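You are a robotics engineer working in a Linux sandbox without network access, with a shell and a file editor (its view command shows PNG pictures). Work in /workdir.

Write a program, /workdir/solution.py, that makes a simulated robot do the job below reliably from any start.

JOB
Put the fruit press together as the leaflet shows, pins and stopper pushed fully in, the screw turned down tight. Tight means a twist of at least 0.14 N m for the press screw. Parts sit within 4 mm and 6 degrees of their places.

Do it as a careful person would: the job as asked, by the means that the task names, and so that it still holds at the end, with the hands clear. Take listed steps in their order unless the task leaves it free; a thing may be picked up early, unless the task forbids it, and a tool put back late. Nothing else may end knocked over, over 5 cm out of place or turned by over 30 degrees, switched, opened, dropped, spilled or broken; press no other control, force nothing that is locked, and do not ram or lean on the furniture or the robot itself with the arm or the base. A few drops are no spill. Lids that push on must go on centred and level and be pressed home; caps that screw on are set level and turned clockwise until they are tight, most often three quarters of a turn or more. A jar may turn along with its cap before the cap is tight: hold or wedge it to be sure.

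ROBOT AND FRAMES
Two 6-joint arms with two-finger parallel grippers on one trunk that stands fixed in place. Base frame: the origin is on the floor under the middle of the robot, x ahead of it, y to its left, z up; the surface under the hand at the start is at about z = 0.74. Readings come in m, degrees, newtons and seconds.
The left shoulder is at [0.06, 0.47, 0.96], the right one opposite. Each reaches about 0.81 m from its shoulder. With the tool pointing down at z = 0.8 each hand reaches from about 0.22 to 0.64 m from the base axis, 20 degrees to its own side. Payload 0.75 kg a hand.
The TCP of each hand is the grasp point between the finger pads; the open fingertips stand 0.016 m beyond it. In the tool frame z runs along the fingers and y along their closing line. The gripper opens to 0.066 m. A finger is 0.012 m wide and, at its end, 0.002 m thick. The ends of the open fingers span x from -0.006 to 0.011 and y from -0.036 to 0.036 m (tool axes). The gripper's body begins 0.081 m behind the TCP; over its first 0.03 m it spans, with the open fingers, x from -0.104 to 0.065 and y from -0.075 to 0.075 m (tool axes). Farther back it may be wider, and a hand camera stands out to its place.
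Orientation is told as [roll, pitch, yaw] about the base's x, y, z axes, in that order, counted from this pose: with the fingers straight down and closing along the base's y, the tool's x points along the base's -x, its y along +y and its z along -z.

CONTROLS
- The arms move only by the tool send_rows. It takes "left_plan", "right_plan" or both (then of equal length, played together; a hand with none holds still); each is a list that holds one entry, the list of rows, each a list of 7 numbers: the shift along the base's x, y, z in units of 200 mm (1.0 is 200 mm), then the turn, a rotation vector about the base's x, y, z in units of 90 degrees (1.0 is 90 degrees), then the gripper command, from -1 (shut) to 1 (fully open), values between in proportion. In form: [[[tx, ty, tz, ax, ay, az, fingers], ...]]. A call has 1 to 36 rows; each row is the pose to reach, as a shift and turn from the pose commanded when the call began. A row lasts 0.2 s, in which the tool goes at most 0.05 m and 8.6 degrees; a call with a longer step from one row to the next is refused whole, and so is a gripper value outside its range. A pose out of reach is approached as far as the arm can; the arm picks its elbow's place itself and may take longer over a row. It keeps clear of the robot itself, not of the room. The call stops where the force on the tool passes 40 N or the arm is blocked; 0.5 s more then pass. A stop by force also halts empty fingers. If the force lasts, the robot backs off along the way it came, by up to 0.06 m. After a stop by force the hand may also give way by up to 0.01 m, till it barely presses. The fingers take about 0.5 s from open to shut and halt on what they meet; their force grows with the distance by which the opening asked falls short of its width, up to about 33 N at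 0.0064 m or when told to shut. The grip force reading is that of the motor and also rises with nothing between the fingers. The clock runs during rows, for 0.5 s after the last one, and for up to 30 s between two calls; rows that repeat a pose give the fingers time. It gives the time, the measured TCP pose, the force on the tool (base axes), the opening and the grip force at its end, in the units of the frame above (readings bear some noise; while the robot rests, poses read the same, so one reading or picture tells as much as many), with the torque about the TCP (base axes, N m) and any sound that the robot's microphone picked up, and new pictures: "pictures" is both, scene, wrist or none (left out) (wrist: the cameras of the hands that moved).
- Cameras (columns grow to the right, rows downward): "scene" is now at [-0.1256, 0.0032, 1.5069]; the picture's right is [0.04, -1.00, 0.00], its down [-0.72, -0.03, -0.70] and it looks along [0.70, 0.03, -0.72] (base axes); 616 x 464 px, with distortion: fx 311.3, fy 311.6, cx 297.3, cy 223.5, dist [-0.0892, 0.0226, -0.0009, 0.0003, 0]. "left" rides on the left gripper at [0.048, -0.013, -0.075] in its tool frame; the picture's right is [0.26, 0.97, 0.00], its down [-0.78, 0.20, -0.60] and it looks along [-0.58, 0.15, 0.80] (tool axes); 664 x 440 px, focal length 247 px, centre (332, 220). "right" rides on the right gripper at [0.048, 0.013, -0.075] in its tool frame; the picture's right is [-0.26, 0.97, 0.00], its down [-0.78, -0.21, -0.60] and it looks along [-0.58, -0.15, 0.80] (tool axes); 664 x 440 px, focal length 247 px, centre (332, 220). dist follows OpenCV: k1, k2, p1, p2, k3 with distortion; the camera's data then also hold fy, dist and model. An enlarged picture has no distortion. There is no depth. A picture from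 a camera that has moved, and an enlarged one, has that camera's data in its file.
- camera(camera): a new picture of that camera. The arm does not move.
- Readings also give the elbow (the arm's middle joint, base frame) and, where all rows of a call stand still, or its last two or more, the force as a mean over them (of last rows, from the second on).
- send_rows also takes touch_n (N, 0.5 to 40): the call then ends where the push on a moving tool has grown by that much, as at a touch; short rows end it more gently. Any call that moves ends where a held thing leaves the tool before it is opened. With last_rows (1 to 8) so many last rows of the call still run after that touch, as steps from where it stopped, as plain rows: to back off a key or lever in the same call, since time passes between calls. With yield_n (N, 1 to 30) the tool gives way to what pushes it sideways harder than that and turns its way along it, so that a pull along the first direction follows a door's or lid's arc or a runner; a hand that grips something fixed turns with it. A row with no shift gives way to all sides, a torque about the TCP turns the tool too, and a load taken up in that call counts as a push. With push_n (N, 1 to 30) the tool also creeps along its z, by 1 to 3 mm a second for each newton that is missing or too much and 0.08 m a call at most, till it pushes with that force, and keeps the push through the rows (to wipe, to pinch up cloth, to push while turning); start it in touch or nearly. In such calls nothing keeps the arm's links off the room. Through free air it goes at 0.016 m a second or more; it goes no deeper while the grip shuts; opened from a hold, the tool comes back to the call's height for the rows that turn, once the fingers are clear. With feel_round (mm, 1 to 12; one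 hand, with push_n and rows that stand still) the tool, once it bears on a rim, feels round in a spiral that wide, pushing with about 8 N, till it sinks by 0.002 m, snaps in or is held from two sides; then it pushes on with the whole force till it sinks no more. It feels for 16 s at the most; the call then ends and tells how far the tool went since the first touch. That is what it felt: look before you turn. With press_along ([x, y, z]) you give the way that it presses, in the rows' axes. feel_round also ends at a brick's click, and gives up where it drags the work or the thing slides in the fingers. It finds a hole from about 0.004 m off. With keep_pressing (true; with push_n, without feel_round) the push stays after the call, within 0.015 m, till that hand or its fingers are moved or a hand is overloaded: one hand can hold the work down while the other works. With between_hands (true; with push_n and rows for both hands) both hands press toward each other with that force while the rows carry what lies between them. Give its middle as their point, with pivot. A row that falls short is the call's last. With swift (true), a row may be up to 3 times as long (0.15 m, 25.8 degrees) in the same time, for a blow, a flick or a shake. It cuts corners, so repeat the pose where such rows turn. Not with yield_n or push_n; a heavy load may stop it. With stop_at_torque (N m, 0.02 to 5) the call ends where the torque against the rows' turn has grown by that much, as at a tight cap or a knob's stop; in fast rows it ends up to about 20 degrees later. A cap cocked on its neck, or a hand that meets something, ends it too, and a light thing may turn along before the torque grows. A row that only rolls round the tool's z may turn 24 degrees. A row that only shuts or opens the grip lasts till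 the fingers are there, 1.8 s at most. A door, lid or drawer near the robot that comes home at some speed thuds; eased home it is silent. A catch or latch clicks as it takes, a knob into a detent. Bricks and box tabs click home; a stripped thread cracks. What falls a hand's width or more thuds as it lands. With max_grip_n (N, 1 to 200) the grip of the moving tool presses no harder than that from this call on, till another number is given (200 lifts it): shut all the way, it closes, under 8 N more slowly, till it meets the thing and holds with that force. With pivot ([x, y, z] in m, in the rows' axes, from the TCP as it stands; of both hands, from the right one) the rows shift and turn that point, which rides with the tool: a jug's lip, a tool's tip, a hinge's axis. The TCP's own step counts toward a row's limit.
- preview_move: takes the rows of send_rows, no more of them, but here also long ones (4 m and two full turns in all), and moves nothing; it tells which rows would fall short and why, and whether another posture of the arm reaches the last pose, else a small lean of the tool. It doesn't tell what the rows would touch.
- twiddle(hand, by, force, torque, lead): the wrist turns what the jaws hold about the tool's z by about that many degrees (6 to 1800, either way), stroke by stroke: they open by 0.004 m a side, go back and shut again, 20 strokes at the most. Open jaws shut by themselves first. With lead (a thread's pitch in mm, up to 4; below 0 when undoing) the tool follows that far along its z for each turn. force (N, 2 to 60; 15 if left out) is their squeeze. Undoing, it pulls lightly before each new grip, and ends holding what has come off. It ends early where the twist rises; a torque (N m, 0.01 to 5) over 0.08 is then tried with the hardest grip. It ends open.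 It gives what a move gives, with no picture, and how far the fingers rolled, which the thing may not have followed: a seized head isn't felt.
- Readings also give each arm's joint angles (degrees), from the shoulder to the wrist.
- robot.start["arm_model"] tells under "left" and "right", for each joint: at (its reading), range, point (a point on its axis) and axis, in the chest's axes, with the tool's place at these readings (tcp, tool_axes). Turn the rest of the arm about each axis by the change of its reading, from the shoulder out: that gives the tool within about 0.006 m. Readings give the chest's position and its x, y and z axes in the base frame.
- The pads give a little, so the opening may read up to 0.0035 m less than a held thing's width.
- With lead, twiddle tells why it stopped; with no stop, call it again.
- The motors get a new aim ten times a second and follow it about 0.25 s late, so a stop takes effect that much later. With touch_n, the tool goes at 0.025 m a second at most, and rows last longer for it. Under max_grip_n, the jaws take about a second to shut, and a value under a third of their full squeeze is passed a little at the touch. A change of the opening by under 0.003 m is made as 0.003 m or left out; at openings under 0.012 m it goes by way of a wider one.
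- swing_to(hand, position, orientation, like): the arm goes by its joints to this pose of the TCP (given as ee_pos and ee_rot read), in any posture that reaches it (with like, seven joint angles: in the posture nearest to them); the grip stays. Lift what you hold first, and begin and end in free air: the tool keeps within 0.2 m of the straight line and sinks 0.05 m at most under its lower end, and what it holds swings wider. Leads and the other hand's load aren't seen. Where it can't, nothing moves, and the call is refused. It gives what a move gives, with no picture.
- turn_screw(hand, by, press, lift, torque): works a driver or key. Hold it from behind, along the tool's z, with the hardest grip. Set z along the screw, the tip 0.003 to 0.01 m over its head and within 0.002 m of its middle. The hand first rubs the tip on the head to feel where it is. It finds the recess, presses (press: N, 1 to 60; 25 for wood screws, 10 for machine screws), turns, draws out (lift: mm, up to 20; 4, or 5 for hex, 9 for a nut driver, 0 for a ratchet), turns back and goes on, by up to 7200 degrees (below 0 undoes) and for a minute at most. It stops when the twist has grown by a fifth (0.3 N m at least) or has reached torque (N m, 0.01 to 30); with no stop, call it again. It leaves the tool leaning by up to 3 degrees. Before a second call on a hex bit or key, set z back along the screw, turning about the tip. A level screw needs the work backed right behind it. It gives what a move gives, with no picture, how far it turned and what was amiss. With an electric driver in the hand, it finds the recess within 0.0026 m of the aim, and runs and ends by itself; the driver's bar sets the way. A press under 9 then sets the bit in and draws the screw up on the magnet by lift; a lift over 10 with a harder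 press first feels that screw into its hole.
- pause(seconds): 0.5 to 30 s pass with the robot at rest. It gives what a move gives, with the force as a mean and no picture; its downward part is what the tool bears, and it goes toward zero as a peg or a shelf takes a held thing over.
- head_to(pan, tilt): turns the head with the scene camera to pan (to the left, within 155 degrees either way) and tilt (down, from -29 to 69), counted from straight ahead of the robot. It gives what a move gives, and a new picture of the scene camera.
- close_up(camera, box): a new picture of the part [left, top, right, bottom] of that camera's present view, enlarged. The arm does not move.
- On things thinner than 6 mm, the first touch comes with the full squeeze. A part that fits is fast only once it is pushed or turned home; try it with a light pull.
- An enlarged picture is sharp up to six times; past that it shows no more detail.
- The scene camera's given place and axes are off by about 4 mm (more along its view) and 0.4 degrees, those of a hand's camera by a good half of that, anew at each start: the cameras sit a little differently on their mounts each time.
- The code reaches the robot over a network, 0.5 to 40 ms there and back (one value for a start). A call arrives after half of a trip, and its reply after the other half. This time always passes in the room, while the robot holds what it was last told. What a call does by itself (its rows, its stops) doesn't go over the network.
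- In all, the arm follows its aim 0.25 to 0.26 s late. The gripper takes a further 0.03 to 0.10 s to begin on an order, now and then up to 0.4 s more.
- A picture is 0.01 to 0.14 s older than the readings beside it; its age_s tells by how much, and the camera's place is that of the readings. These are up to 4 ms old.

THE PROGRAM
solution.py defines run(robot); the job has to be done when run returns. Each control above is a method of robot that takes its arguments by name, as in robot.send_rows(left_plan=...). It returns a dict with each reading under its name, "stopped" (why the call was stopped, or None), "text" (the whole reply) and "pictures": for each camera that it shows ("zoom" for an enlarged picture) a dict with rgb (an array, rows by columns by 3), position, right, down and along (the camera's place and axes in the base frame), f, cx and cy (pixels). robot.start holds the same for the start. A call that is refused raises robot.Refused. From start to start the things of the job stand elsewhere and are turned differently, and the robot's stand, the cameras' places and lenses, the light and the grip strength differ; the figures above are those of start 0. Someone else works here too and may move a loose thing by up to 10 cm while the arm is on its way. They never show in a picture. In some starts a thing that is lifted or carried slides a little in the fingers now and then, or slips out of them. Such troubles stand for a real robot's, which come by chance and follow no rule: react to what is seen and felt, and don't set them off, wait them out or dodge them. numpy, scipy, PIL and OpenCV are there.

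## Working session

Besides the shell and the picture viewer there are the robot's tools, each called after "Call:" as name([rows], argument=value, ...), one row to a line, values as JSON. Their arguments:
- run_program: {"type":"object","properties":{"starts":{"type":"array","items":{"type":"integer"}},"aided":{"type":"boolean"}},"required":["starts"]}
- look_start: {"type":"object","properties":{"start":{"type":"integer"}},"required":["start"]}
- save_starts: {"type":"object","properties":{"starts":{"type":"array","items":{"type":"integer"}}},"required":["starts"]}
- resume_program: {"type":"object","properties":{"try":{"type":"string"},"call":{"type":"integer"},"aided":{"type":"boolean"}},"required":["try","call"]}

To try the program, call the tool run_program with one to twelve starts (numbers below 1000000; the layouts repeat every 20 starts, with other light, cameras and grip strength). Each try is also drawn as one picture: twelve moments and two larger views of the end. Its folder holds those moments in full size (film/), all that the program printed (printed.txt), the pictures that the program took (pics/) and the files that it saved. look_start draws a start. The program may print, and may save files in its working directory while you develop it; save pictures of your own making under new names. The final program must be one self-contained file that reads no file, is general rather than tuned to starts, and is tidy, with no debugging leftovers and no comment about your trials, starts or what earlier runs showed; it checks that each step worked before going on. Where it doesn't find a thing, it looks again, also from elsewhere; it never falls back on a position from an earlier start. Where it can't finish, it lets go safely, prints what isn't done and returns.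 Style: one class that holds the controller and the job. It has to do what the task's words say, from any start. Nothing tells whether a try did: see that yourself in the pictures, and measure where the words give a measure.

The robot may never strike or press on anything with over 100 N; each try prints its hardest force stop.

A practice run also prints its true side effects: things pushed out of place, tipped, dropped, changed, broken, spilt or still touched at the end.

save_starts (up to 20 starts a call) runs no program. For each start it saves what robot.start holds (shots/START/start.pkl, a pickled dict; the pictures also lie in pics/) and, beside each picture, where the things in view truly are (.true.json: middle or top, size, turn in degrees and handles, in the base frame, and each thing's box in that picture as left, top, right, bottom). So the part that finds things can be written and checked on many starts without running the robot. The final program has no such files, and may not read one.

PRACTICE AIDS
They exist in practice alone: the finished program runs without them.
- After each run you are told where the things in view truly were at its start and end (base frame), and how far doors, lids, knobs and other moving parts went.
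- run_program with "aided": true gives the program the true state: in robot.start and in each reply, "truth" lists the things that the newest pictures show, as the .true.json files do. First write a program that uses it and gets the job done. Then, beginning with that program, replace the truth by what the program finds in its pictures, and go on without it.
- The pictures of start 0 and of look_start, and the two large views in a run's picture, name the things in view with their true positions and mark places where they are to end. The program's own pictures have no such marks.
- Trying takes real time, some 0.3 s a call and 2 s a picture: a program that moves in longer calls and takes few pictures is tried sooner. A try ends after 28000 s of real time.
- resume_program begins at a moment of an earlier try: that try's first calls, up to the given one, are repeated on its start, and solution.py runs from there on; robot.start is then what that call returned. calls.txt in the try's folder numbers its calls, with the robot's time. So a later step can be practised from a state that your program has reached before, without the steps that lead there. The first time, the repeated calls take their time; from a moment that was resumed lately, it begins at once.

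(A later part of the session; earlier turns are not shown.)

```bash
cd /workdir; cat src/d_motion.py src/e_survey.py
```

```text
    # ------------------------------------------------------------ where the hands truly are

    def error_terms(self, hand, joints):
        """The twists that make up the way from the tool's reading to its true pose; the last six are local."""
        arm = links(hand, joints)
        per_joint = jacobian(arm)
        return np.c_[2 * per_joint, 0.6 * per_joint * joint_play(arm)[0], spread(1.2, 0.8, arm.tool[:3, :3]),
                     spread(1.5, 0.4), spread(1.0, 0.2)]

    def note(self, reply):
        """Bring the model of the robot up to these readings."""
        for hand, arm in self.arms.items():
            axes = Rotation.from_euler('xyz', reply[f'{hand}_ee_rot'], degrees=True).as_matrix() @ FINGERS_DOWN
            read = pose_of(reply[f'{hand}_ee_pos'], axes)
            joints = np.delete(reply[f'{hand}_joint angles'], 2) * JOINT_SIGNS[hand]
            per_joint = jacobian(links(hand, joints)) * np.repeat([1 / MM, 300], 3)[:, None]
            miss = twist_between(links(hand, joints).tool, read) * np.repeat([1 / MM, 300], 3)
            joints = joints + np.linalg.solve(per_joint.T @ per_joint + 4 * np.eye(6), per_joint.T @ miss)
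            if arm.joints is not None:
                fade = np.r_[np.ones(24), np.full(6, np.exp(-abs(joints - arm.joints).max() / 20))]
                arm.error, arm.doubt = fade * arm.error, np.outer(fade, fade) * arm.doubt + np.diag(1 - fade ** 2)
            arm.read, arm.joints, arm.width = read, joints, reply[f'{hand}_gripper_width']
            arm.force = np.array(reply[f'{hand}_ft_force'])
            self.put(hand, twisted(read, self.error_terms(hand, joints) @ arm.error))
            frames = links(hand, joints)
            self.pose[f'{hand} upper arm'], self.pose[f'{hand} forearm'] = frames.upper, frames.fore
            for finger in (1, -1):
                self.pose[f'{hand} finger {finger}'] = self.pose[hand] @ at(y=finger * arm.width / 2 / MM)
        return reply

    def hand_spread(self, hand):
        """The twists by which the hand's true pose is uncertain."""
        arm = self.arms[hand]
        terms, floor = self.error_terms(hand, arm.joints), spread(1.2, 0.3)
        return np.linalg.cholesky(1.5 * terms @ arm.doubt @ terms.T + floor @ floor.T)

    def learn(self, hand, result):
        """Take the pose that a fit has found for the hand into the model of its error."""
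        arm = self.arms[hand]
        terms = self.error_terms(hand, arm.joints)
        arm.doubt[24:, 24:] += 0.5 * np.eye(6)
        gain = arm.doubt @ terms.T @ np.linalg.inv(terms @ arm.doubt @ terms.T + result.doubt[hand])
        arm.error = arm.error + gain @ (twist_between(arm.read, self.pose[hand]) - terms @ arm.error)
        arm.doubt = arm.doubt - gain @ terms @ arm.doubt
        left = twist_between(arm.read, self.pose[hand]) - terms @ arm.error
        arm.error[24:] += np.linalg.solve(terms[:, 24:], left)

    def locate_hand(self, hand, views, free=()):
        """Fit a hand, and the free bodies, to these views, and learn from it if it matches them."""
        result = self.fit(views, {hand: self.hand_spread(hand), **dict(free)})
        if result.overall > 0.45:
            self.learn(hand, result)
        return result

    def joints_for(self, hand, pose):
        """The joint readings at which the tool truly has this pose; None if it is out of reach."""
        joints = solve_arm(hand, pose)
        if joints is None:
            joints = solve_arm(hand, shifted(pose, 0.015 * unit(SHOULDER[hand] - pose[:3, 3]) + 0.015 * UP))
        for _ in range(2):
            if joints is not None:
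                joints = solve_arm(hand, twisted(pose, -self.error_terms(hand, joints) @ self.arms[hand].error))
        return joints

    # ------------------------------------------------------------ keeping clear

    def obstacles(self, hand, ignore=()):
        own = self.family(hand) + [f'{hand} upper arm', f'{hand} forearm', *ignore]
        return self.solids([name for name in self.shape if name not in own])

    def hull(self, hand, width, loaded=False):
        """Points on the hand at this opening, and on its load, in the tool frame."""
        points = [self.shape[hand].skin]
        points += [self.shape[f'{hand} finger {finger}'].skin + (0, finger * width / 2, 0) for finger in (1, -1)]
        if loaded and self.arms[hand].holds:
            points += [carry(inverse(self.pose[hand]) @ self.pose[name], self.shape[name].skin)
                       for name in self.family(self.arms[hand].holds)]
        return np.concatenate(points)

    def room(self, points, obstacles, enough=0.03):
        """The least distance of these points from the obstacles and the table."""
        frames, sizes = obstacles
        extent = np.einsum('mij,mj->mi', abs(frames[:, :3, :3]), sizes[:, :3]) + enough
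        low, high = frames[:, :3, 3] - extent, frames[:, :3, 3] + extent
        near = ((low < points.max(axis=0)) & (high > points.min(axis=0))).all(axis=1)
        least = min(enough, points[:, 2].min() - TABLE)
        close = ((points[:, None] > low[near]) & (points[:, None] < high[near])).all(axis=2)
        if close.any():
            near[near] = close.any(axis=0)
            least = min(least, distances(points[close.any(axis=1)], frames[near], sizes[near]).min())
        return least

    def arm_room(self, hand, joints, hull, obstacles):
        arm = links(hand, joints)
        tool = twisted(arm.tool, self.error_terms(hand, joints) @ self.arms[hand].error)
        forearm = np.linspace(arm.pivots[2], arm.pivots[3], 12)
        return min(self.room(carry(tool, hull), obstacles), self.room(forearm, obstacles, 0.07) - 0.04)

    def route(self, hand, goal):
        """Joint angles along a free way from where the arm is to the goal, with as wide a berth as can be had."""
        arm, obstacles = self.arms[hand], self.obstacles(hand)
        hull = self.hull(hand, arm.width, loaded=True)
        ends = [(links(hand, joints).tool, self.arm_room(hand, joints, hull, obstacles))
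                for joints in (arm.joints, goal)]
        known = {}

        def length(start, end):
            return abs((end - start) * (2, 2, 1.5, 1, 1, 0.6)).max()

        def berth(start, end):
            """The least room along a stretch; near the ends of the way, less than elsewhere will do."""
            key = start.tobytes() + end.tobytes()
            if key not in known:
                known[key] = 0.03
                for joints in np.linspace(start, end, int(length(start, end) / 2.5) + 2):
                    tool, room = links(hand, joints).tool, self.arm_room(hand, joints, hull, obstacles)
                    due = min(least - 0.002 + 0.15 * gap(pose, tool)[0] * MM for pose, least in ends)
                    if room < due:
                        known[key] = min(known[key], room * max(1, 0.012 / max(due, 0.002)))
                    if known[key] < 0.005:
                        break
            return known[key]

        def above(joints):
            tool, stops = links(hand, joints).tool, [joints]
            for height in (0.04, 0.09, 0.15, 0.25):
                inward = unit(SHOULDER[hand] - tool[:3, 3])
                higher = [solve_arm(hand, shifted(tool, height * UP + back * inward)) for back in (0, 0.03, 0.07)]
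                stops += [stop for stop in higher if stop is not None and stop[2] > 29 and stop[4] > 12 and length(joints, stop) < 90][:1]
                stops.append(joints + (0, -90 * height, 0, 0, 0, 0))
            return stops

        def anywhere(joints):
            stop = joints + self.random.normal(0, 1, 6) * (12, 12, 14, 10, 15, 10) + (0, -14, 4, 0, 0, 0)
            return np.clip(stop, (-90, -60, 29, -165, 15, -165), (90, 62, 140, 165, 118, 165))

        ways = [[arm.joints, first, last, goal] for first in above(arm.joints) for last in above(goal)]
        ways.sort(key=lambda way: sum(map(length, way, way[1:])))
        ways += [[arm.joints, anywhere(arm.joints), anywhere(goal), goal] for _ in range(150)]
        for wanted, count in ((0.022, 81), (0.012, None), (0.005, None)):
            for way in ways[:count]:
                if all(berth(way[k], way[k + 1]) >= wanted for k in (0, 2, 1)):
                    return [stop for before, stop in zip(way, way[1:]) if stop is not before]
        raise RuntimeError(f'the {hand} arm has no free way')

    # ------------------------------------------------------------ moving

    def send(self, hand, aims, **options):
        """Give the motors these joint angles, one a row. Tells whether all rows ran."""
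        arm = self.arms[hand]
        poses = []
        for joints in aims:
            pose = links(hand, np.clip(joints, *JOINT_RANGE)).tool
            start = poses[-1] if poses else arm.aim
            count = int(max(np.divide(gap(start, pose), (140, 24)))) + 1
            poses += [twisted(start, twist_between(start, pose) * (k + 1) / count) for k in range(count)]
        while poses:
            count = next((k for k, pose in enumerate(poses[:36]) if gap(arm.aim, pose)[1] > 160), 36)
            batch, poses = poses[:count], poses[count:]
            rows = [[*(twist_between(arm.aim, pose) / np.repeat([0.2, np.pi / 2], 3)).tolist(), 2 * arm.grip / OPEN - 1]
                    for pose in batch]
            reply = self.note(self.robot.send_rows(**{f'{hand}_plan': [rows]}, swift=True, **options))
            arm.aim = batch[-1]
            if reply['stopped'] or 'short by' in reply['text']:
                arm.aim = links(hand, arm.joints - self.play(hand, arm.joints)[0]).tool
                arm.adrift = True
                return False
        return True

    def play(self, hand, joints):
        """How far each joint comes to rest beyond its aim, and how far friction holds it back."""
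        arm = self.arms[hand]
        sag, friction = joint_play(links(hand, joints), WEIGHTS.get(kind_of(arm.holds or ''), 0.0))
        return sag + arm.trim, friction

    def follow(self, hand, path, push=None):
        """Lead the joints along a path, leaning the aims against sag and friction, and then let them rest.

        A push, in newtons, builds up at the tool along the way. Without one the way is taken to be free.
        """
        arm = self.arms[hand]
        aims = []
        for k, (before, joints) in enumerate(zip([arm.joints] + path, path)):
            frames = links(hand, joints)
            sag, friction = self.play(hand, joints)
            give = joint_give(frames, STILL if push is None else push * (k + 1) / len(path), frames.tool[:3, 3])
            way = np.clip((joints - before + 0.05 * give) / 0.02, -1, 1)
            aims.append(joints - sag + give + friction * way)
        whole = self.send(hand, aims + aims[-1:] * 2 + [joints - sag])
        if whole and push is None and len(path) > 2:
            miss = max(np.divide(gap(frames.tool, arm.read), (10, 3)))
            if arm.adrift or miss > 1:
                arm.aim, arm.adrift = twisted(arm.aim, twist_between(frames.tool, arm.read)), False
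                whole = miss < 2
            else:
                arm.trim = arm.trim + 0.1 * np.clip(arm.joints - joints, -0.6, 0.6)
        if not whole and push is None:
            raise RuntimeError(f'the {hand} arm was stopped on its way')

    def travel(self, hand, pose):
        """Go to a pose by a free way."""
        goal = self.joints_for(hand, pose)
        if goal is None:
            raise RuntimeError(f'the {hand} hand cannot reach its goal')
        path, start = [], self.arms[hand].joints
        for joints in self.route(hand, goal):
            count = int(abs((joints - start) / (4, 4, 5, 9, 8, 13)).max()) + 3
            share = (1 - np.cos(np.linspace(0, np.pi, count + 1)[1:])) / 4 + np.linspace(0, 0.5, count + 1)[1:]
            path += list(start + share[:, None] * (joints - start))
            start = joints
        self.follow(hand, path)

    def trace(self, hand, poses, push=None):
        """Lead the tool through poses that lie close together."""
        path = [self.arms[hand].joints]
        for pose in poses:
            path.append(self.joints_for(hand, pose))
            if path[-1] is None or abs(path[-1] - path[-2]).max() > 30:
                raise RuntimeError(f'the {hand} hand cannot reach its goal')
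        self.follow(hand, path[1:], push)

    def glide(self, hand, pose, pace=0.008, push=None):
        """Move the tool in a straight line, by steps of at most the pace."""
        start = self.pose[hand]
        count = int(max(np.divide(gap(start, pose), (pace / MM, 3)))) + 1
        self.trace(hand, [twisted(start, twist_between(start, pose) * (k + 1) / count) for k in range(count)], push)

    def settle(self, hand, name, goal, axis, slack, tries=8):
        """Bring the hand, or what it holds, to a goal: within the slack across the axis, and loosely along it.

        Every joint that moves stops a little off its mark, so as few are moved as will do.
        """
        arm = self.arms[hand]
        weights = np.diag(np.repeat([1 / slack, 1 / np.radians(1.0)], 3))
        weights[:3, :3] += np.outer(axis, axis) * (1 / 0.002 - 1 / slack)
        for _ in range(tries):
            miss = weights @ twist_between(self.pose[name], goal)
            if np.linalg.norm(miss) < 1:
                return True
            if max(np.divide(gap(self.pose[name], goal), (10, 5))) > 1:
                break
            frames = links(hand, arm.joints)
            effect = weights @ jacobian(frames, self.pose[name][:3, 3])
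            scatter = 0.04 + 0.6 * MM * np.linalg.norm(np.linalg.pinv(jacobian(frames), 0.02)[:, :3], axis=1)
            options = []
            for chosen in list(product((0, 1), repeat=6))[1:]:
                part = effect * chosen
                step = np.linalg.solve(part.T @ part + 0.03 * np.eye(6), part.T @ miss)
                left = ((miss - part @ step) ** 2).sum() + 0.3 * ((part * scatter) ** 2).sum()
                options.append((left + 0.03 * step @ step, step))
            self.follow(hand, [arm.joints + min(options, key=lambda option: option[0])[1]])
        return False

    def set_fingers(self, hand, width, rows=3):
        arm = self.arms[hand]
        arm.grip = float(np.clip(width, 0, OPEN))
        self.note(self.robot.send_rows(**{f'{hand}_plan': [[[0] * 6 + [2 * arm.grip / OPEN - 1]] * rows]}))

    def park_pose(self, hand):
        return pose_of([0.24, 0.56 * SIDE[hand], 1.12], FINGERS_DOWN)

    def park(self, hand):
        if gap(self.pose[hand], self.park_pose(hand))[0] > 40:
            self.travel(hand, self.park_pose(hand))

    def clear_view(self):
        for hand in SIDE:
            self.park(hand)

    def wake(self, hand):
        """Take the arm out of the scene camera's way, from a known aim."""
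        pose = self.park_pose(hand)
        angles = Rotation.from_matrix(pose[:3, :3] @ FINGERS_DOWN).as_euler('xyz', degrees=True)
        rise = max(0.0, 1.13 - self.arms[hand].read[2, 3])
        self.note(self.robot.send_rows(**{f'{hand}_plan': [[[0, 0, rise / 0.2 * k / 6, 0, 0, 0, 1] for k in range(1, 7)]]}))
        self.note(self.robot.swing_to(hand=hand, position=pose[:3, 3].tolist(), orientation=angles.tolist(),
                                      like=np.insert(solve_arm(hand, pose) * JOINT_SIGNS[hand], 2, 0).tolist()))
        self.arms[hand].aim = pose


    # ------------------------------------------------------------ finding things

    def bounds(self, *names):
        return np.concatenate([carry(self.pose[name], self.shape[name].skin) for name in names])

    def aim_head(self, pan, tilt):
        picture = self.note(self.robot.head_to(pan=pan, tilt=tilt))['pictures']['scene']
        left, _, right = np.linalg.svd(np.array([picture['right'], picture['down'], picture['along']]).T)
        self.add('scene camera', None, pose_of(picture['position'], left @ right))

    def look_about(self, middle):
        """A view of the table round a point from the scene camera."""
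        return self.look('scene', middle + np.array([(x, y, z) for x, z in ((-0.27, 0), (0.2, 0.16))
                                                     for y in (-0.26, 0.26)]))

    def look_down(self, middle):
        """A view of the table round a point from the camera of the nearer hand."""
        hand = 'left' if middle[1] > -0.05 else 'right'
        self.park(OTHER[hand])
        heading, hull, obstacles = bearing(middle - SHOULDER[hand]), self.hull(hand, OPEN), self.obstacles(hand)
        poses = [pose_of(middle + turn('z', heading) @ (-back, 0, height), tool_axes(heading, 45, 180))
                 for back in (0, 0.05, 0.1, 0.15, 0.25) for height in (0.27, 0.38)]
        self.arms[hand].grip = OPEN
        self.travel(hand, min(poses, key=lambda pose: max(self.strain(hand, pose, hull, obstacles), 1)))
        view = self.look(hand)
        self.locate_hand(hand, [view])
        return view

    def survey(self, attempt):
        """Find all things on the table with the scene camera, turned a little differently at each attempt."""
        self.aim_head(2 + 7 * wrapped(attempt, 3), 42 + attempt % 4)
        roots = ('base', 'rack', 'stand', 'block', 'cradle', 'plunger', 'cap', 'wide hoop', 'narrow hoop')
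        for name in roots:
            self.add(name, SHAPES[name], at())
        for name, (holder, pose) in HOLDERS.items():
            self.add(name, SHAPES[kind_of(name)], pose, holder)
        self.add('leaflet', SHAPES['leaflet'], at(), 'rack')
        views = [self.look_about(middle) for middle in BANDS]
        for name in roots:
            stances = [at()] if name in GRASPS else FACING
            matches = [match for view, middle in zip(views, BANDS)
                       for match in self.search(name, view, middle, (0.22, 0.19), stances, 4)]
            merit, pose = max(matches, key=lambda match: match[0], default=(0, shifted(at(), BANDS[1])))
            self.say('survey', name, merit, pose[:3, 3])
            if merit < 0.2 and name not in GRASPS:
                raise RuntimeError(f'the {name} is not seen')
            self.put(name, pose)
        views = [self.look('scene', self.bounds(*self.visible(name))) for name in roots]
        for _ in range(2):
            free = {name: spread((3, 3, 0), (0, 0, 2)) for name in roots}
            self.fit(views, {'scene camera': spread(4, 0.4), **free}, hunt=False)

    def calibrate(self, hand):
        """Find how the hand's camera sits from its fingers, and the arm's error from views of the base."""
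        camera, fingers = f'{hand} camera', [f'{hand} finger {finger}' for finger in (1, -1)]
        base = self.pose['base'][:3, 3]
        heading = bearing(base - SHOULDER[hand])
        for k, (swing, tilt, roll) in enumerate(((0, 45, 0), (35, 50, 0), (-30, 30, 180), (10, 60, 0))):
            axes = tool_axes(heading + SIDE[hand] * swing, tilt, roll)
            place = base + 0.3 * UP - (0.1, 0.1, 0.16, 0.1)[k] * unit([*(base - SHOULDER[hand])[:2], 0])
            self.travel(hand, pose_of(place, axes))
            if k < 3:
                self.set_fingers(hand, (OPEN, 0.036, OPEN)[k])
            view = self.look(hand)
            if k < 3:
                mount = spread((1.5, 1.5, 3) if k == 0 else (0.7, 0.7, 1.5), 0.1, self.pose[camera][:3, :3])
                self.fit([view], {camera: mount}, fingers)
            self.fit([view], {hand: self.hand_spread(hand)})
            self.locate_hand(hand, [view])

    def outlooks(self, near):
        """Views in which to seek a thing, each with the middle of the part of the table that it shows."""
        middles = [np.r_[np.clip(near[:2], (0.3, -0.6), (0.7, 0.6)), TABLE], *BANDS]
        for look in (self.look_about, self.look_down):
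            for middle in middles:
                yield look(middle), middle

    def recognise(self, name, cameras, guesses):
        """Take a close look for a thing at these poses. Tells whether it is at one of them."""
        points = np.concatenate([carry(pose, self.shape[name].skin) for pose in guesses])
        views = [self.unexplained(self.look(camera, points), name) for camera in cameras]
        result = self.review(views, name, guesses, 1)
        self.say('recognise', name, result.overall, result.met, self.pose[name][:3, 3], self.pose[name][:3, 2])
        return result.overall > 0.55 and result.met > 25

    def find(self, name):
        """Find a thing that is not where it was: right below that, round about, then all over the table."""
        known, kind = self.pose[name], kind_of(name)
        self.parent[name] = None
        self.strayed.add(name)
        drops = np.arange(0, np.clip(self.bounds(name)[:, 2].min() - TABLE, 0.001, 0.13), 0.006)
        if self.recognise(name, ['scene'], [shifted(known, -drop * UP) for drop in drops]):
            return
        self.put(name, at())
        for view, middle in self.outlooks(known[:3, 3]):
            for stances in (STEADY[kind], STEADY[kind] + PROPPED[kind]) if kind in GRASPS else (FACING,):
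                for merit, pose in self.search(name, view, middle, 0.19, stances, 12, 0.15)[:2]:
                    self.say('match', name, merit, pose[:3, 3], pose[:3, 2])
                    if merit > 0.3 and self.recognise(name, sorted({view.camera, 'scene'}), twins(kind, pose)):
                        return
                    self.put(name, at())
        self.put(name, known)
        raise RuntimeError(f'the {name} is not found')

    def take_stock(self):
        """See that every thing is where it is known to be, and find those that are not."""
        self.clear_view()
        glance = self.fit([self.look_about(middle) for middle in BANDS], {'scene camera': spread(0.1, 0.01)}, hunt=False)
        self.say('glance', *['%s %.2f/%d' % (n, glance.share[n], glance.amount[n]) for n in glance.share if glance.share[n] < 0.6])
        for name in sorted(self.things(), key=lambda name: name in self.lost):
            if name in self.lost or glance.share[name] < 0.5 and glance.amount[name] > 10:
                views = [self.look('scene', self.bounds(name))]
                result = self.review(views, name, postures(kind_of(name), self.pose[name]))
                self.say('stock', name, result.overall, result.shown)
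                if result.overall < 0.5 and (result.shown > 30 or name in self.lost):
                    self.lost.add(name)
                    self.find(name)
                self.lost.discard(name)
        for name, place in list(self.done.items()):
            short, aside, _ = self.shortfall(name, place)
            if max(short, aside) > 10:
                del self.done[name]
```

```bash
cd /workdir; cat src/f_handling.py
```

```text
    # ------------------------------------------------------------ choosing grasps

    def strain(self, hand, pose, hull, obstacles):
        """How awkward a pose of the hand is: zero with room and reach to spare, infinite with none."""
        joints = self.joints_for(hand, pose)
        if joints is None or joints[2] < 26:
            return np.inf
        room = self.arm_room(hand, joints, hull, obstacles)
        spare = np.array([(66 - joints[1]) / 7, (joints[2] - 22) / 32, (joints[4] - 6) / 16,
                          (168 - abs(joints[3:]).max()) / 20, (room + 0.0005) / 0.006])
        return np.maximum(1 / spare - 1, 0).sum() if spare.min() > 0 else np.inf

    def leaned(self, hand, pose, degrees):
        """The tool turned about its point so that the wrist comes nearer to the shoulder."""
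        axis = unit(np.cross(pose[:3, 2], pose[:3, 3] - SHOULDER[hand]))
        return twisted(pose, np.r_[0, 0, 0, np.radians(degrees) * axis])

    def way_to_take(self, hand, name, grasp, obstacles):
        """The least awkward pose for this grasp on the part where it is."""
        hull, options = self.hull(hand, grasp.opening), []
        for yaw in TURNS[kind_of(name)]:
            pose = self.pose[name] @ at(yaw=yaw) @ grasp.pose
            for lean in (0, 3, 6):
                tool = self.leaned(hand, pose, lean)
                options.append(Record(cost=self.strain(hand, tool, hull, obstacles) + lean / 6, yaw=yaw,
                                      tool=inverse(self.pose[name]) @ tool))
                if options[-1].cost < 0.5 + lean / 6:
                    break
        return min(options, key=lambda option: option.cost)

    def way_to_leave(self, hand, name, tool, width, place, obstacles):
        """The least awkward turn of the part in its place, and depth for letting go, with the tool so on the part."""
        hull, options = self.hull(hand, width + 0.004), []
        for yaw in place.turns or TURNS[kind_of(name)]:
            mouth = shifted(place.pose @ at(yaw=yaw), -place.depth * place.axis)
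            before = self.strain(hand, shifted(mouth, -(place.lead + 0.015) * place.axis) @ tool, hull, obstacles) / 2
            for depth in np.unique(np.minimum(place.least + np.array([0, 3, 6, 12]) * MM, place.most)):
                cost = before + (place.most - depth) / 0.02
                if cost < np.inf:
                    cost += self.strain(hand, shifted(mouth, depth * place.axis) @ tool, hull, obstacles)
                options.append(Record(cost=cost, mouth=mouth, depth=depth))
        return min(options, key=lambda option: option.cost)

    def around_place(self, name, place, ignore=()):
        """The solids that the hand has to keep clear of when it leaves a part in its place."""
        return self.solids([thing for thing in self.things()
                            if thing not in (name, *ignore) and kind_of(thing) != place.snug])

    def plan(self, name, place, hands=SIDE, ignore=()):
        """The least awkward hand and grasp for bringing a part to a place; one that was tried before counts as worse."""
        best, kind = Record(cost=np.inf), kind_of(name)
        here = self.solids([thing for thing in self.things() if thing not in ignore])
        there = self.around_place(name, place, ignore)
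        choice = GRASPS[kind] + RESCUES.get(kind, []) * (name in self.strayed)
        for hand, (index, grasp) in product(hands, enumerate(choice)):
            cost = grasp.bother + self.tried[name, hand, index]
            if cost < best.cost:
                take = self.way_to_take(hand, name, grasp, here)
                cost += take.cost
            if cost < best.cost:
                cost += self.way_to_leave(hand, name, grasp.pose, grasp.width, place, there).cost
            if cost < best.cost:
                best = Record(cost=cost, hand=hand, grasp=grasp, index=index, take=take)
        return best

    def way_out(self, hand, pose, width):
        """A shift that takes the open fingers clear of what lies between them."""
        hull, obstacles, options = self.hull(hand, width), self.obstacles(hand), []
        for angle in range(-90, 91, 15):
            shift = -0.04 * pose[:3, :3] @ turn('y', angle)[:, 2]
            if shift[2] > -0.003:
                costs = [self.strain(hand, shifted(pose, share * shift), hull, obstacles) for share in (0.2, 0.5, 1)]
                options.append((np.minimum(costs, 50).sum() + abs(angle) / 200 - 10 * shift[2], shift))
        return min(options, key=lambda option: option[0])[1]

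    # ------------------------------------------------------------ taking and placing

    def sight(self, hand, name, body=None, doubt=None, around=()):
        """Look at a part with the hand's and the scene's camera, and fit the hand and the body that bears the part.

        Tells whether the part was seen there.
        """
        body, doubt = (name, self.looseness(name)) if body is None else (body, doubt)
        views = [self.look(hand), self.look('scene', np.concatenate([self.bounds(name), *around]))]
        result = self.fit(views, {hand: self.hand_spread(hand), body: doubt})
        if result.share[name] < 0.65:
            first = self.pose[body]
            if self.fit(views, {body: 4 * doubt}, self.visible(body)).share[name] > result.share[name] + 0.08:
                result = self.fit(views, {hand: self.hand_spread(hand), body: doubt})
            else:
                self.put(body, first)
        if result.overall > 0.45:
            self.learn(hand, result)
        self.last_sight = result
        return result.share[name] > 0.45

    def sight_load(self, hand, scale=1.0, around=()):
        """Find how the held part sits in the fingers; it may have slid or swung there."""
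        name = self.arms[hand].holds
        if not self.grips(hand):
            raise RuntimeError(f'the {name} has slipped out of the fingers')
        doubt = spread(scale * np.array([1, 0.4, 1]), scale * np.array([1, 1.5, 0.7]), self.pose[hand][:3, :3])
        self.pose[f'{hand} grip'] = self.pose[hand]
        if not self.sight(hand, name, f'{hand} grip', doubt, around):
            held, pads = self.pose[name], self.pose[hand] @ at(z=8)
            guesses = [shifted(pads @ at(pitch=swing) @ inverse(pads) @ held, -slide * UP)
                       for swing in range(-70, 71, 7) for slide in (0, 0.007)]
            self.strayed.add(name)
            views = [self.look(hand), self.look('scene', self.bounds(name), 0.06)]
            if self.review(views, name, guesses).overall < 0.5:
                self.put(name, held)
                raise RuntimeError(f'the {name} is not seen in the fingers')

    def grips(self, hand):
        """Whether the fingers still stand as far apart as on the part that they took."""
        arm = self.arms[hand]
        return arm.holds is not None and arm.width > max(arm.held_width - 0.006, 0.001)

    def grip(self, name, plan):
        """Shut the fingers on a part; where that fails, they open and draw back."""
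        if plan.cost == np.inf:
            raise RuntimeError(f'no grasp serves for the {name}')
        hand, grasp, arm = plan.hand, plan.grasp, self.arms[plan.hand]
        self.park(OTHER[hand])
        shift = self.way_out(hand, self.pose[name] @ plan.take.tool, grasp.opening)
        arm.grip = grasp.opening
        self.travel(hand, shifted(self.pose[name] @ plan.take.tool, shift))
        if not self.sight(hand, name):
            self.lost.add(name)
            raise RuntimeError(f'the {name} is not where it was')
        self.tried[name, hand, plan.index] += 1
        tool = self.pose[name] @ plan.take.tool
        self.glide(hand, tool, push=STILL if name in self.strayed else None)
        self.settle(hand, hand, tool, tool[:3, 2], 0.0015, 3)
        if gap(self.pose[hand], tool)[0] < 6:
            self.set_fingers(hand, 0)
            if max(grasp.width - 0.006, 0.001) < arm.width < grasp.width + 0.003:
                self.hold(hand, name, self.pose[name] @ at(yaw=plan.take.yaw) @ grasp.pose)
                return
            self.set_fingers(hand, grasp.opening)
        self.glide(hand, shifted(self.pose[hand], shift), push=STILL)
        self.lost.add(name)
        raise RuntimeError(f'the fingers have missed the {name}')

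    def take(self, name, plan):
        self.grip(name, plan)
        if not self.lift(plan.hand):
            self.let_go(plan.hand)
            self.lost.add(name)
            raise RuntimeError(f'the {name} has not come along')
        self.sight_load(plan.hand, 2)

    def hold(self, hand, name, meant):
        """Let a part ride on the hand, squared up between the fingers as the grasp was meant."""
        tool, arm = self.pose[hand], self.arms[hand]
        squared = twisted(meant, np.r_[tool[:3, 1] * ((tool[:3, 3] - meant[:3, 3]) @ tool[:3, 1]),
                                       np.cross(meant[:3, 1], tool[:3, 1])])
        self.put(name, squared @ inverse(meant) @ self.pose[name])
        self.parent[name], arm.holds, arm.held_width, arm.way_back = f'{hand} grip', name, arm.width, UP
        self.strayed.discard(name)

    def lift(self, hand, way=UP):
        """Draw the held part out of what it stands in. Tells whether it came."""
        points, obstacles = self.bounds(self.arms[hand].holds), self.obstacles(hand)
        length = next((length for length in np.arange(0.025, 0.11, 0.005)
                       if self.room(points + length * way, obstacles) > 0.012), 0.03)
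        goal = shifted(self.pose[hand], length * way)
        self.glide(hand, goal, 0.006, STILL)
        return self.grips(hand) and gap(self.pose[hand], goal)[0] < 12

    def let_go(self, hand):
        """Open the fingers as far as there is room for them, and draw back. In a narrow place they open gently."""
        arm = self.arms[hand]
        obstacles = self.obstacles(hand, [arm.holds])
        widths = np.clip(arm.width + np.array([24, 18, 13, 9, 6, 3.5]) * MM, 0.0125, OPEN)
        opening = next((width for width in widths
                        if self.room(carry(self.pose[hand], self.hull(hand, width)), obstacles) > 0.004), widths[-1])
        if arm.holds:
            self.parent[arm.holds], arm.holds = None, None
        if opening < arm.width + 0.005:
            self.set_fingers(hand, opening - 0.0035)
        self.set_fingers(hand, opening)
        self.glide(hand, shifted(self.pose[hand], self.way_out(hand, self.pose[hand], opening)), 0.006, STILL)

    def tool_for(self, hand, pose):
        """The pose of the tool that brings its load to this pose."""
        return pose @ inverse(self.pose[self.arms[hand].holds]) @ self.pose[hand]

    def insert(self, hand, place):
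        """Lead the held part into its place, far enough for letting go. Returns the pose that it should sink to."""
        arm, axis = self.arms[hand], place.axis
        name = arm.holds
        leave = self.way_to_leave(hand, name, inverse(self.pose[name]) @ self.pose[hand], arm.width, place,
                                  self.around_place(name, place))
        self.say('leave', leave.cost, leave.depth)
        if leave.cost == np.inf:
            raise RuntimeError(f'the {name} cannot be put in as it is held')
        around, entered = [carry(leave.mouth, self.shape[name].skin)], min(0.003, leave.depth - 0.0015)

        def depth():
            return (self.pose[name] - leave.mouth)[:3, 3] @ axis

        def tool_at(depth):
            return self.tool_for(hand, shifted(leave.mouth, depth * axis))

        self.travel(hand, tool_at(-place.lead - 0.025))
        arm.way_back = -axis
        self.sight_load(hand, 1, around)
        for attempt in range(12):
            self.glide(hand, tool_at(entered - 0.007), push=STILL if attempt else None)
            self.sight_load(hand, 0.5, around)
            ok = self.settle(hand, name, shifted(leave.mouth, (entered - 0.006) * axis), axis, place.play, 3)
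            self.say('settled', ok, twist_between(leave.mouth, self.pose[name]))
            for force in (0.5, 2.5):
                if depth() < entered:
                    self.glide(hand, tool_at(min(entered + 0.001, leave.depth)), 0.003, force * axis * (entered > 0))
                    self.say('pressed', twist_between(leave.mouth, self.pose[name]))
            if depth() < entered:
                continue
            force = 0
            while depth() < leave.depth - 0.0016 and force < 7:
                before = depth()
                goal = min(leave.depth, before + np.clip(before, 0.009, 0.02))
                self.glide(hand, tool_at(goal), 0.004, force * axis)
                force = force + 2 if depth() - before < (goal - before) / 2 else 0
                self.say('deeper', force, twist_between(leave.mouth, self.pose[name]))
            self.sight_load(hand, 0.7, around)
            self.say('in', leave.depth * 1000, twist_between(leave.mouth, self.pose[name]))
            if depth() > leave.depth - 0.0025 and gap(leave.mouth, self.pose[name])[1] < 3:
                return shifted(leave.mouth, place.depth * axis)
        raise RuntimeError(f'the {name} does not go in')

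    def homed(self, name, place):
        """The pose in its place that is nearest to how a part is turned now."""
        pose = self.pose[name]
        return twisted(pose, np.r_[(place.pose - pose)[:3, 3], np.cross(pose[:3, 2], place.pose[:3, 2])])

    def push_home(self, hand, place):
        """Push the held part along its axis, harder as long as it is not fully in."""
        name = self.arms[hand].holds
        for force in (5, 8, 11):
            goal = shifted(self.homed(name, place), 0.0005 * place.axis - 0.0007 * UP)
            self.glide(hand, self.tool_for(hand, goal), 0.001, force * place.axis)
            self.sight_load(hand)
            self.say('pushed', force, twist_between(self.homed(name, place), self.pose[name]))
            if (place.pose - self.pose[name])[:3, 3] @ place.axis < 0.0008:
                break

    def set_down(self, hand, spot):
        """Put the held part on the table."""
        arm = self.arms[hand]
        name = arm.holds
        pose = self.way_to_leave(hand, name, inverse(self.pose[name]) @ self.pose[hand], arm.width, spot,
                                 self.around_place(name, spot)).mouth
        self.travel(hand, self.tool_for(hand, shifted(pose, 0.025 * UP)))
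        if name not in self.lost:
            self.sight_load(hand)
        self.glide(hand, self.tool_for(hand, shifted(pose, 0.004 * UP)), push=STILL)
        self.glide(hand, self.tool_for(hand, pose), 0.002, -1.5 * UP)
        self.set_fingers(hand, max(arm.width + 0.006, 0.0125))
        self.let_go(hand)
        self.strayed.add(name)

    def leave(self, hand, place):
        """Leave the held part in a place."""
        name = self.arms[hand].holds
        if place.depth == 0:
            self.set_down(hand, place)
            return
        home = self.insert(hand, place)
        if place.axis @ UP > -0.5:
            self.push_home(hand, place)
        self.let_go(hand)
        self.put(name, home)
        self.strayed.discard(name)
        place.pose = home

    def fingertip(self, point, axes):
        """The pose of the tool that has its shut fingertips at a point."""
        return pose_of(point, axes) @ at(*-FINGERTIP)

    def way_to_poke(self, name, goal, points, way, snug):
        """The least awkward hand and tool poses for pushing a part at a point, the given way, to a goal."""
        around = self.solids([thing for thing in self.things() if thing != name and kind_of(thing) != snug])
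        now, then = ((pose @ self.shape[name].frames, self.shape[name].sizes) for pose in (self.pose[name], goal))
        options = []
        choice = product(points, SIDE, range(-60, 61, 20), range(15, 76, 10), (0, 180))
        for index, (point, hand, swing, tilt, roll) in enumerate(choice):
            tool = self.fingertip(point, tool_axes(bearing(point - SHOULDER[hand]) + swing, tilt, roll))
            if self.joints_for(hand, tool) is not None:
                hull = self.hull(hand, 0)
                back = next((length for length in np.arange(0.004, 0.04, 0.002)
                             if self.room(carry(tool, hull) - length * way, now) > 0.0035), np.inf)
                if back < np.inf:
                    ahead = next((length for length in np.arange(-back, 0.04, 0.0005)
                                  if self.room(carry(tool, hull) + length * way, then) < 0), 0.04)
                    start, end = shifted(tool, -back * way), shifted(tool, ahead * way)
                    cost = sum(self.strain(hand, pose, hull, around) for pose in (start, end, shifted(start, 0.025 * UP)))
                    cost += back / 0.004 + 0.3 * (roll == 180) + 5 * (ahead == 0.04) + 2 * self.tried[name, index]
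                    options.append(Record(cost=cost, hand=hand, index=index, start=start, end=end))
        return min(options, key=lambda option: option.cost, default=Record(cost=np.inf))

    def poke(self, name, goal, points, way, force=0, snug=''):
        """Push a part at a point with the shut fingertips, the given way, to a goal. Returns the hand that did it."""
        plan = self.way_to_poke(name, goal, points, way, snug)
        self.say('poke', name, plan.cost, *((plan.hand, plan.start[:3, 2], gap(plan.start, plan.end)[0]) if plan.cost < np.inf else ()))
        if plan.cost == np.inf:
            raise RuntimeError(f'no finger gets to the {name}')
        hand = plan.hand
        self.tried[name, plan.index] += 1
        self.park(OTHER[hand])
        self.arms[hand].grip = 0
        self.travel(hand, shifted(plan.start, 0.025 * UP))
        self.sight(hand, name)
        self.glide(hand, plan.start, 0.006)
        self.settle(hand, hand, plan.start, way, 0.0015, 2)
        self.glide(hand, plan.end, 0.002, force * way)
        self.say('poked', twist_between(plan.end, self.pose[hand]))
        self.glide(hand, shifted(self.pose[hand], -0.007 * way), 0.004, STILL)
        self.glide(hand, shifted(self.pose[hand], 0.03 * UP))
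        self.put(name, goal)
        return hand
```

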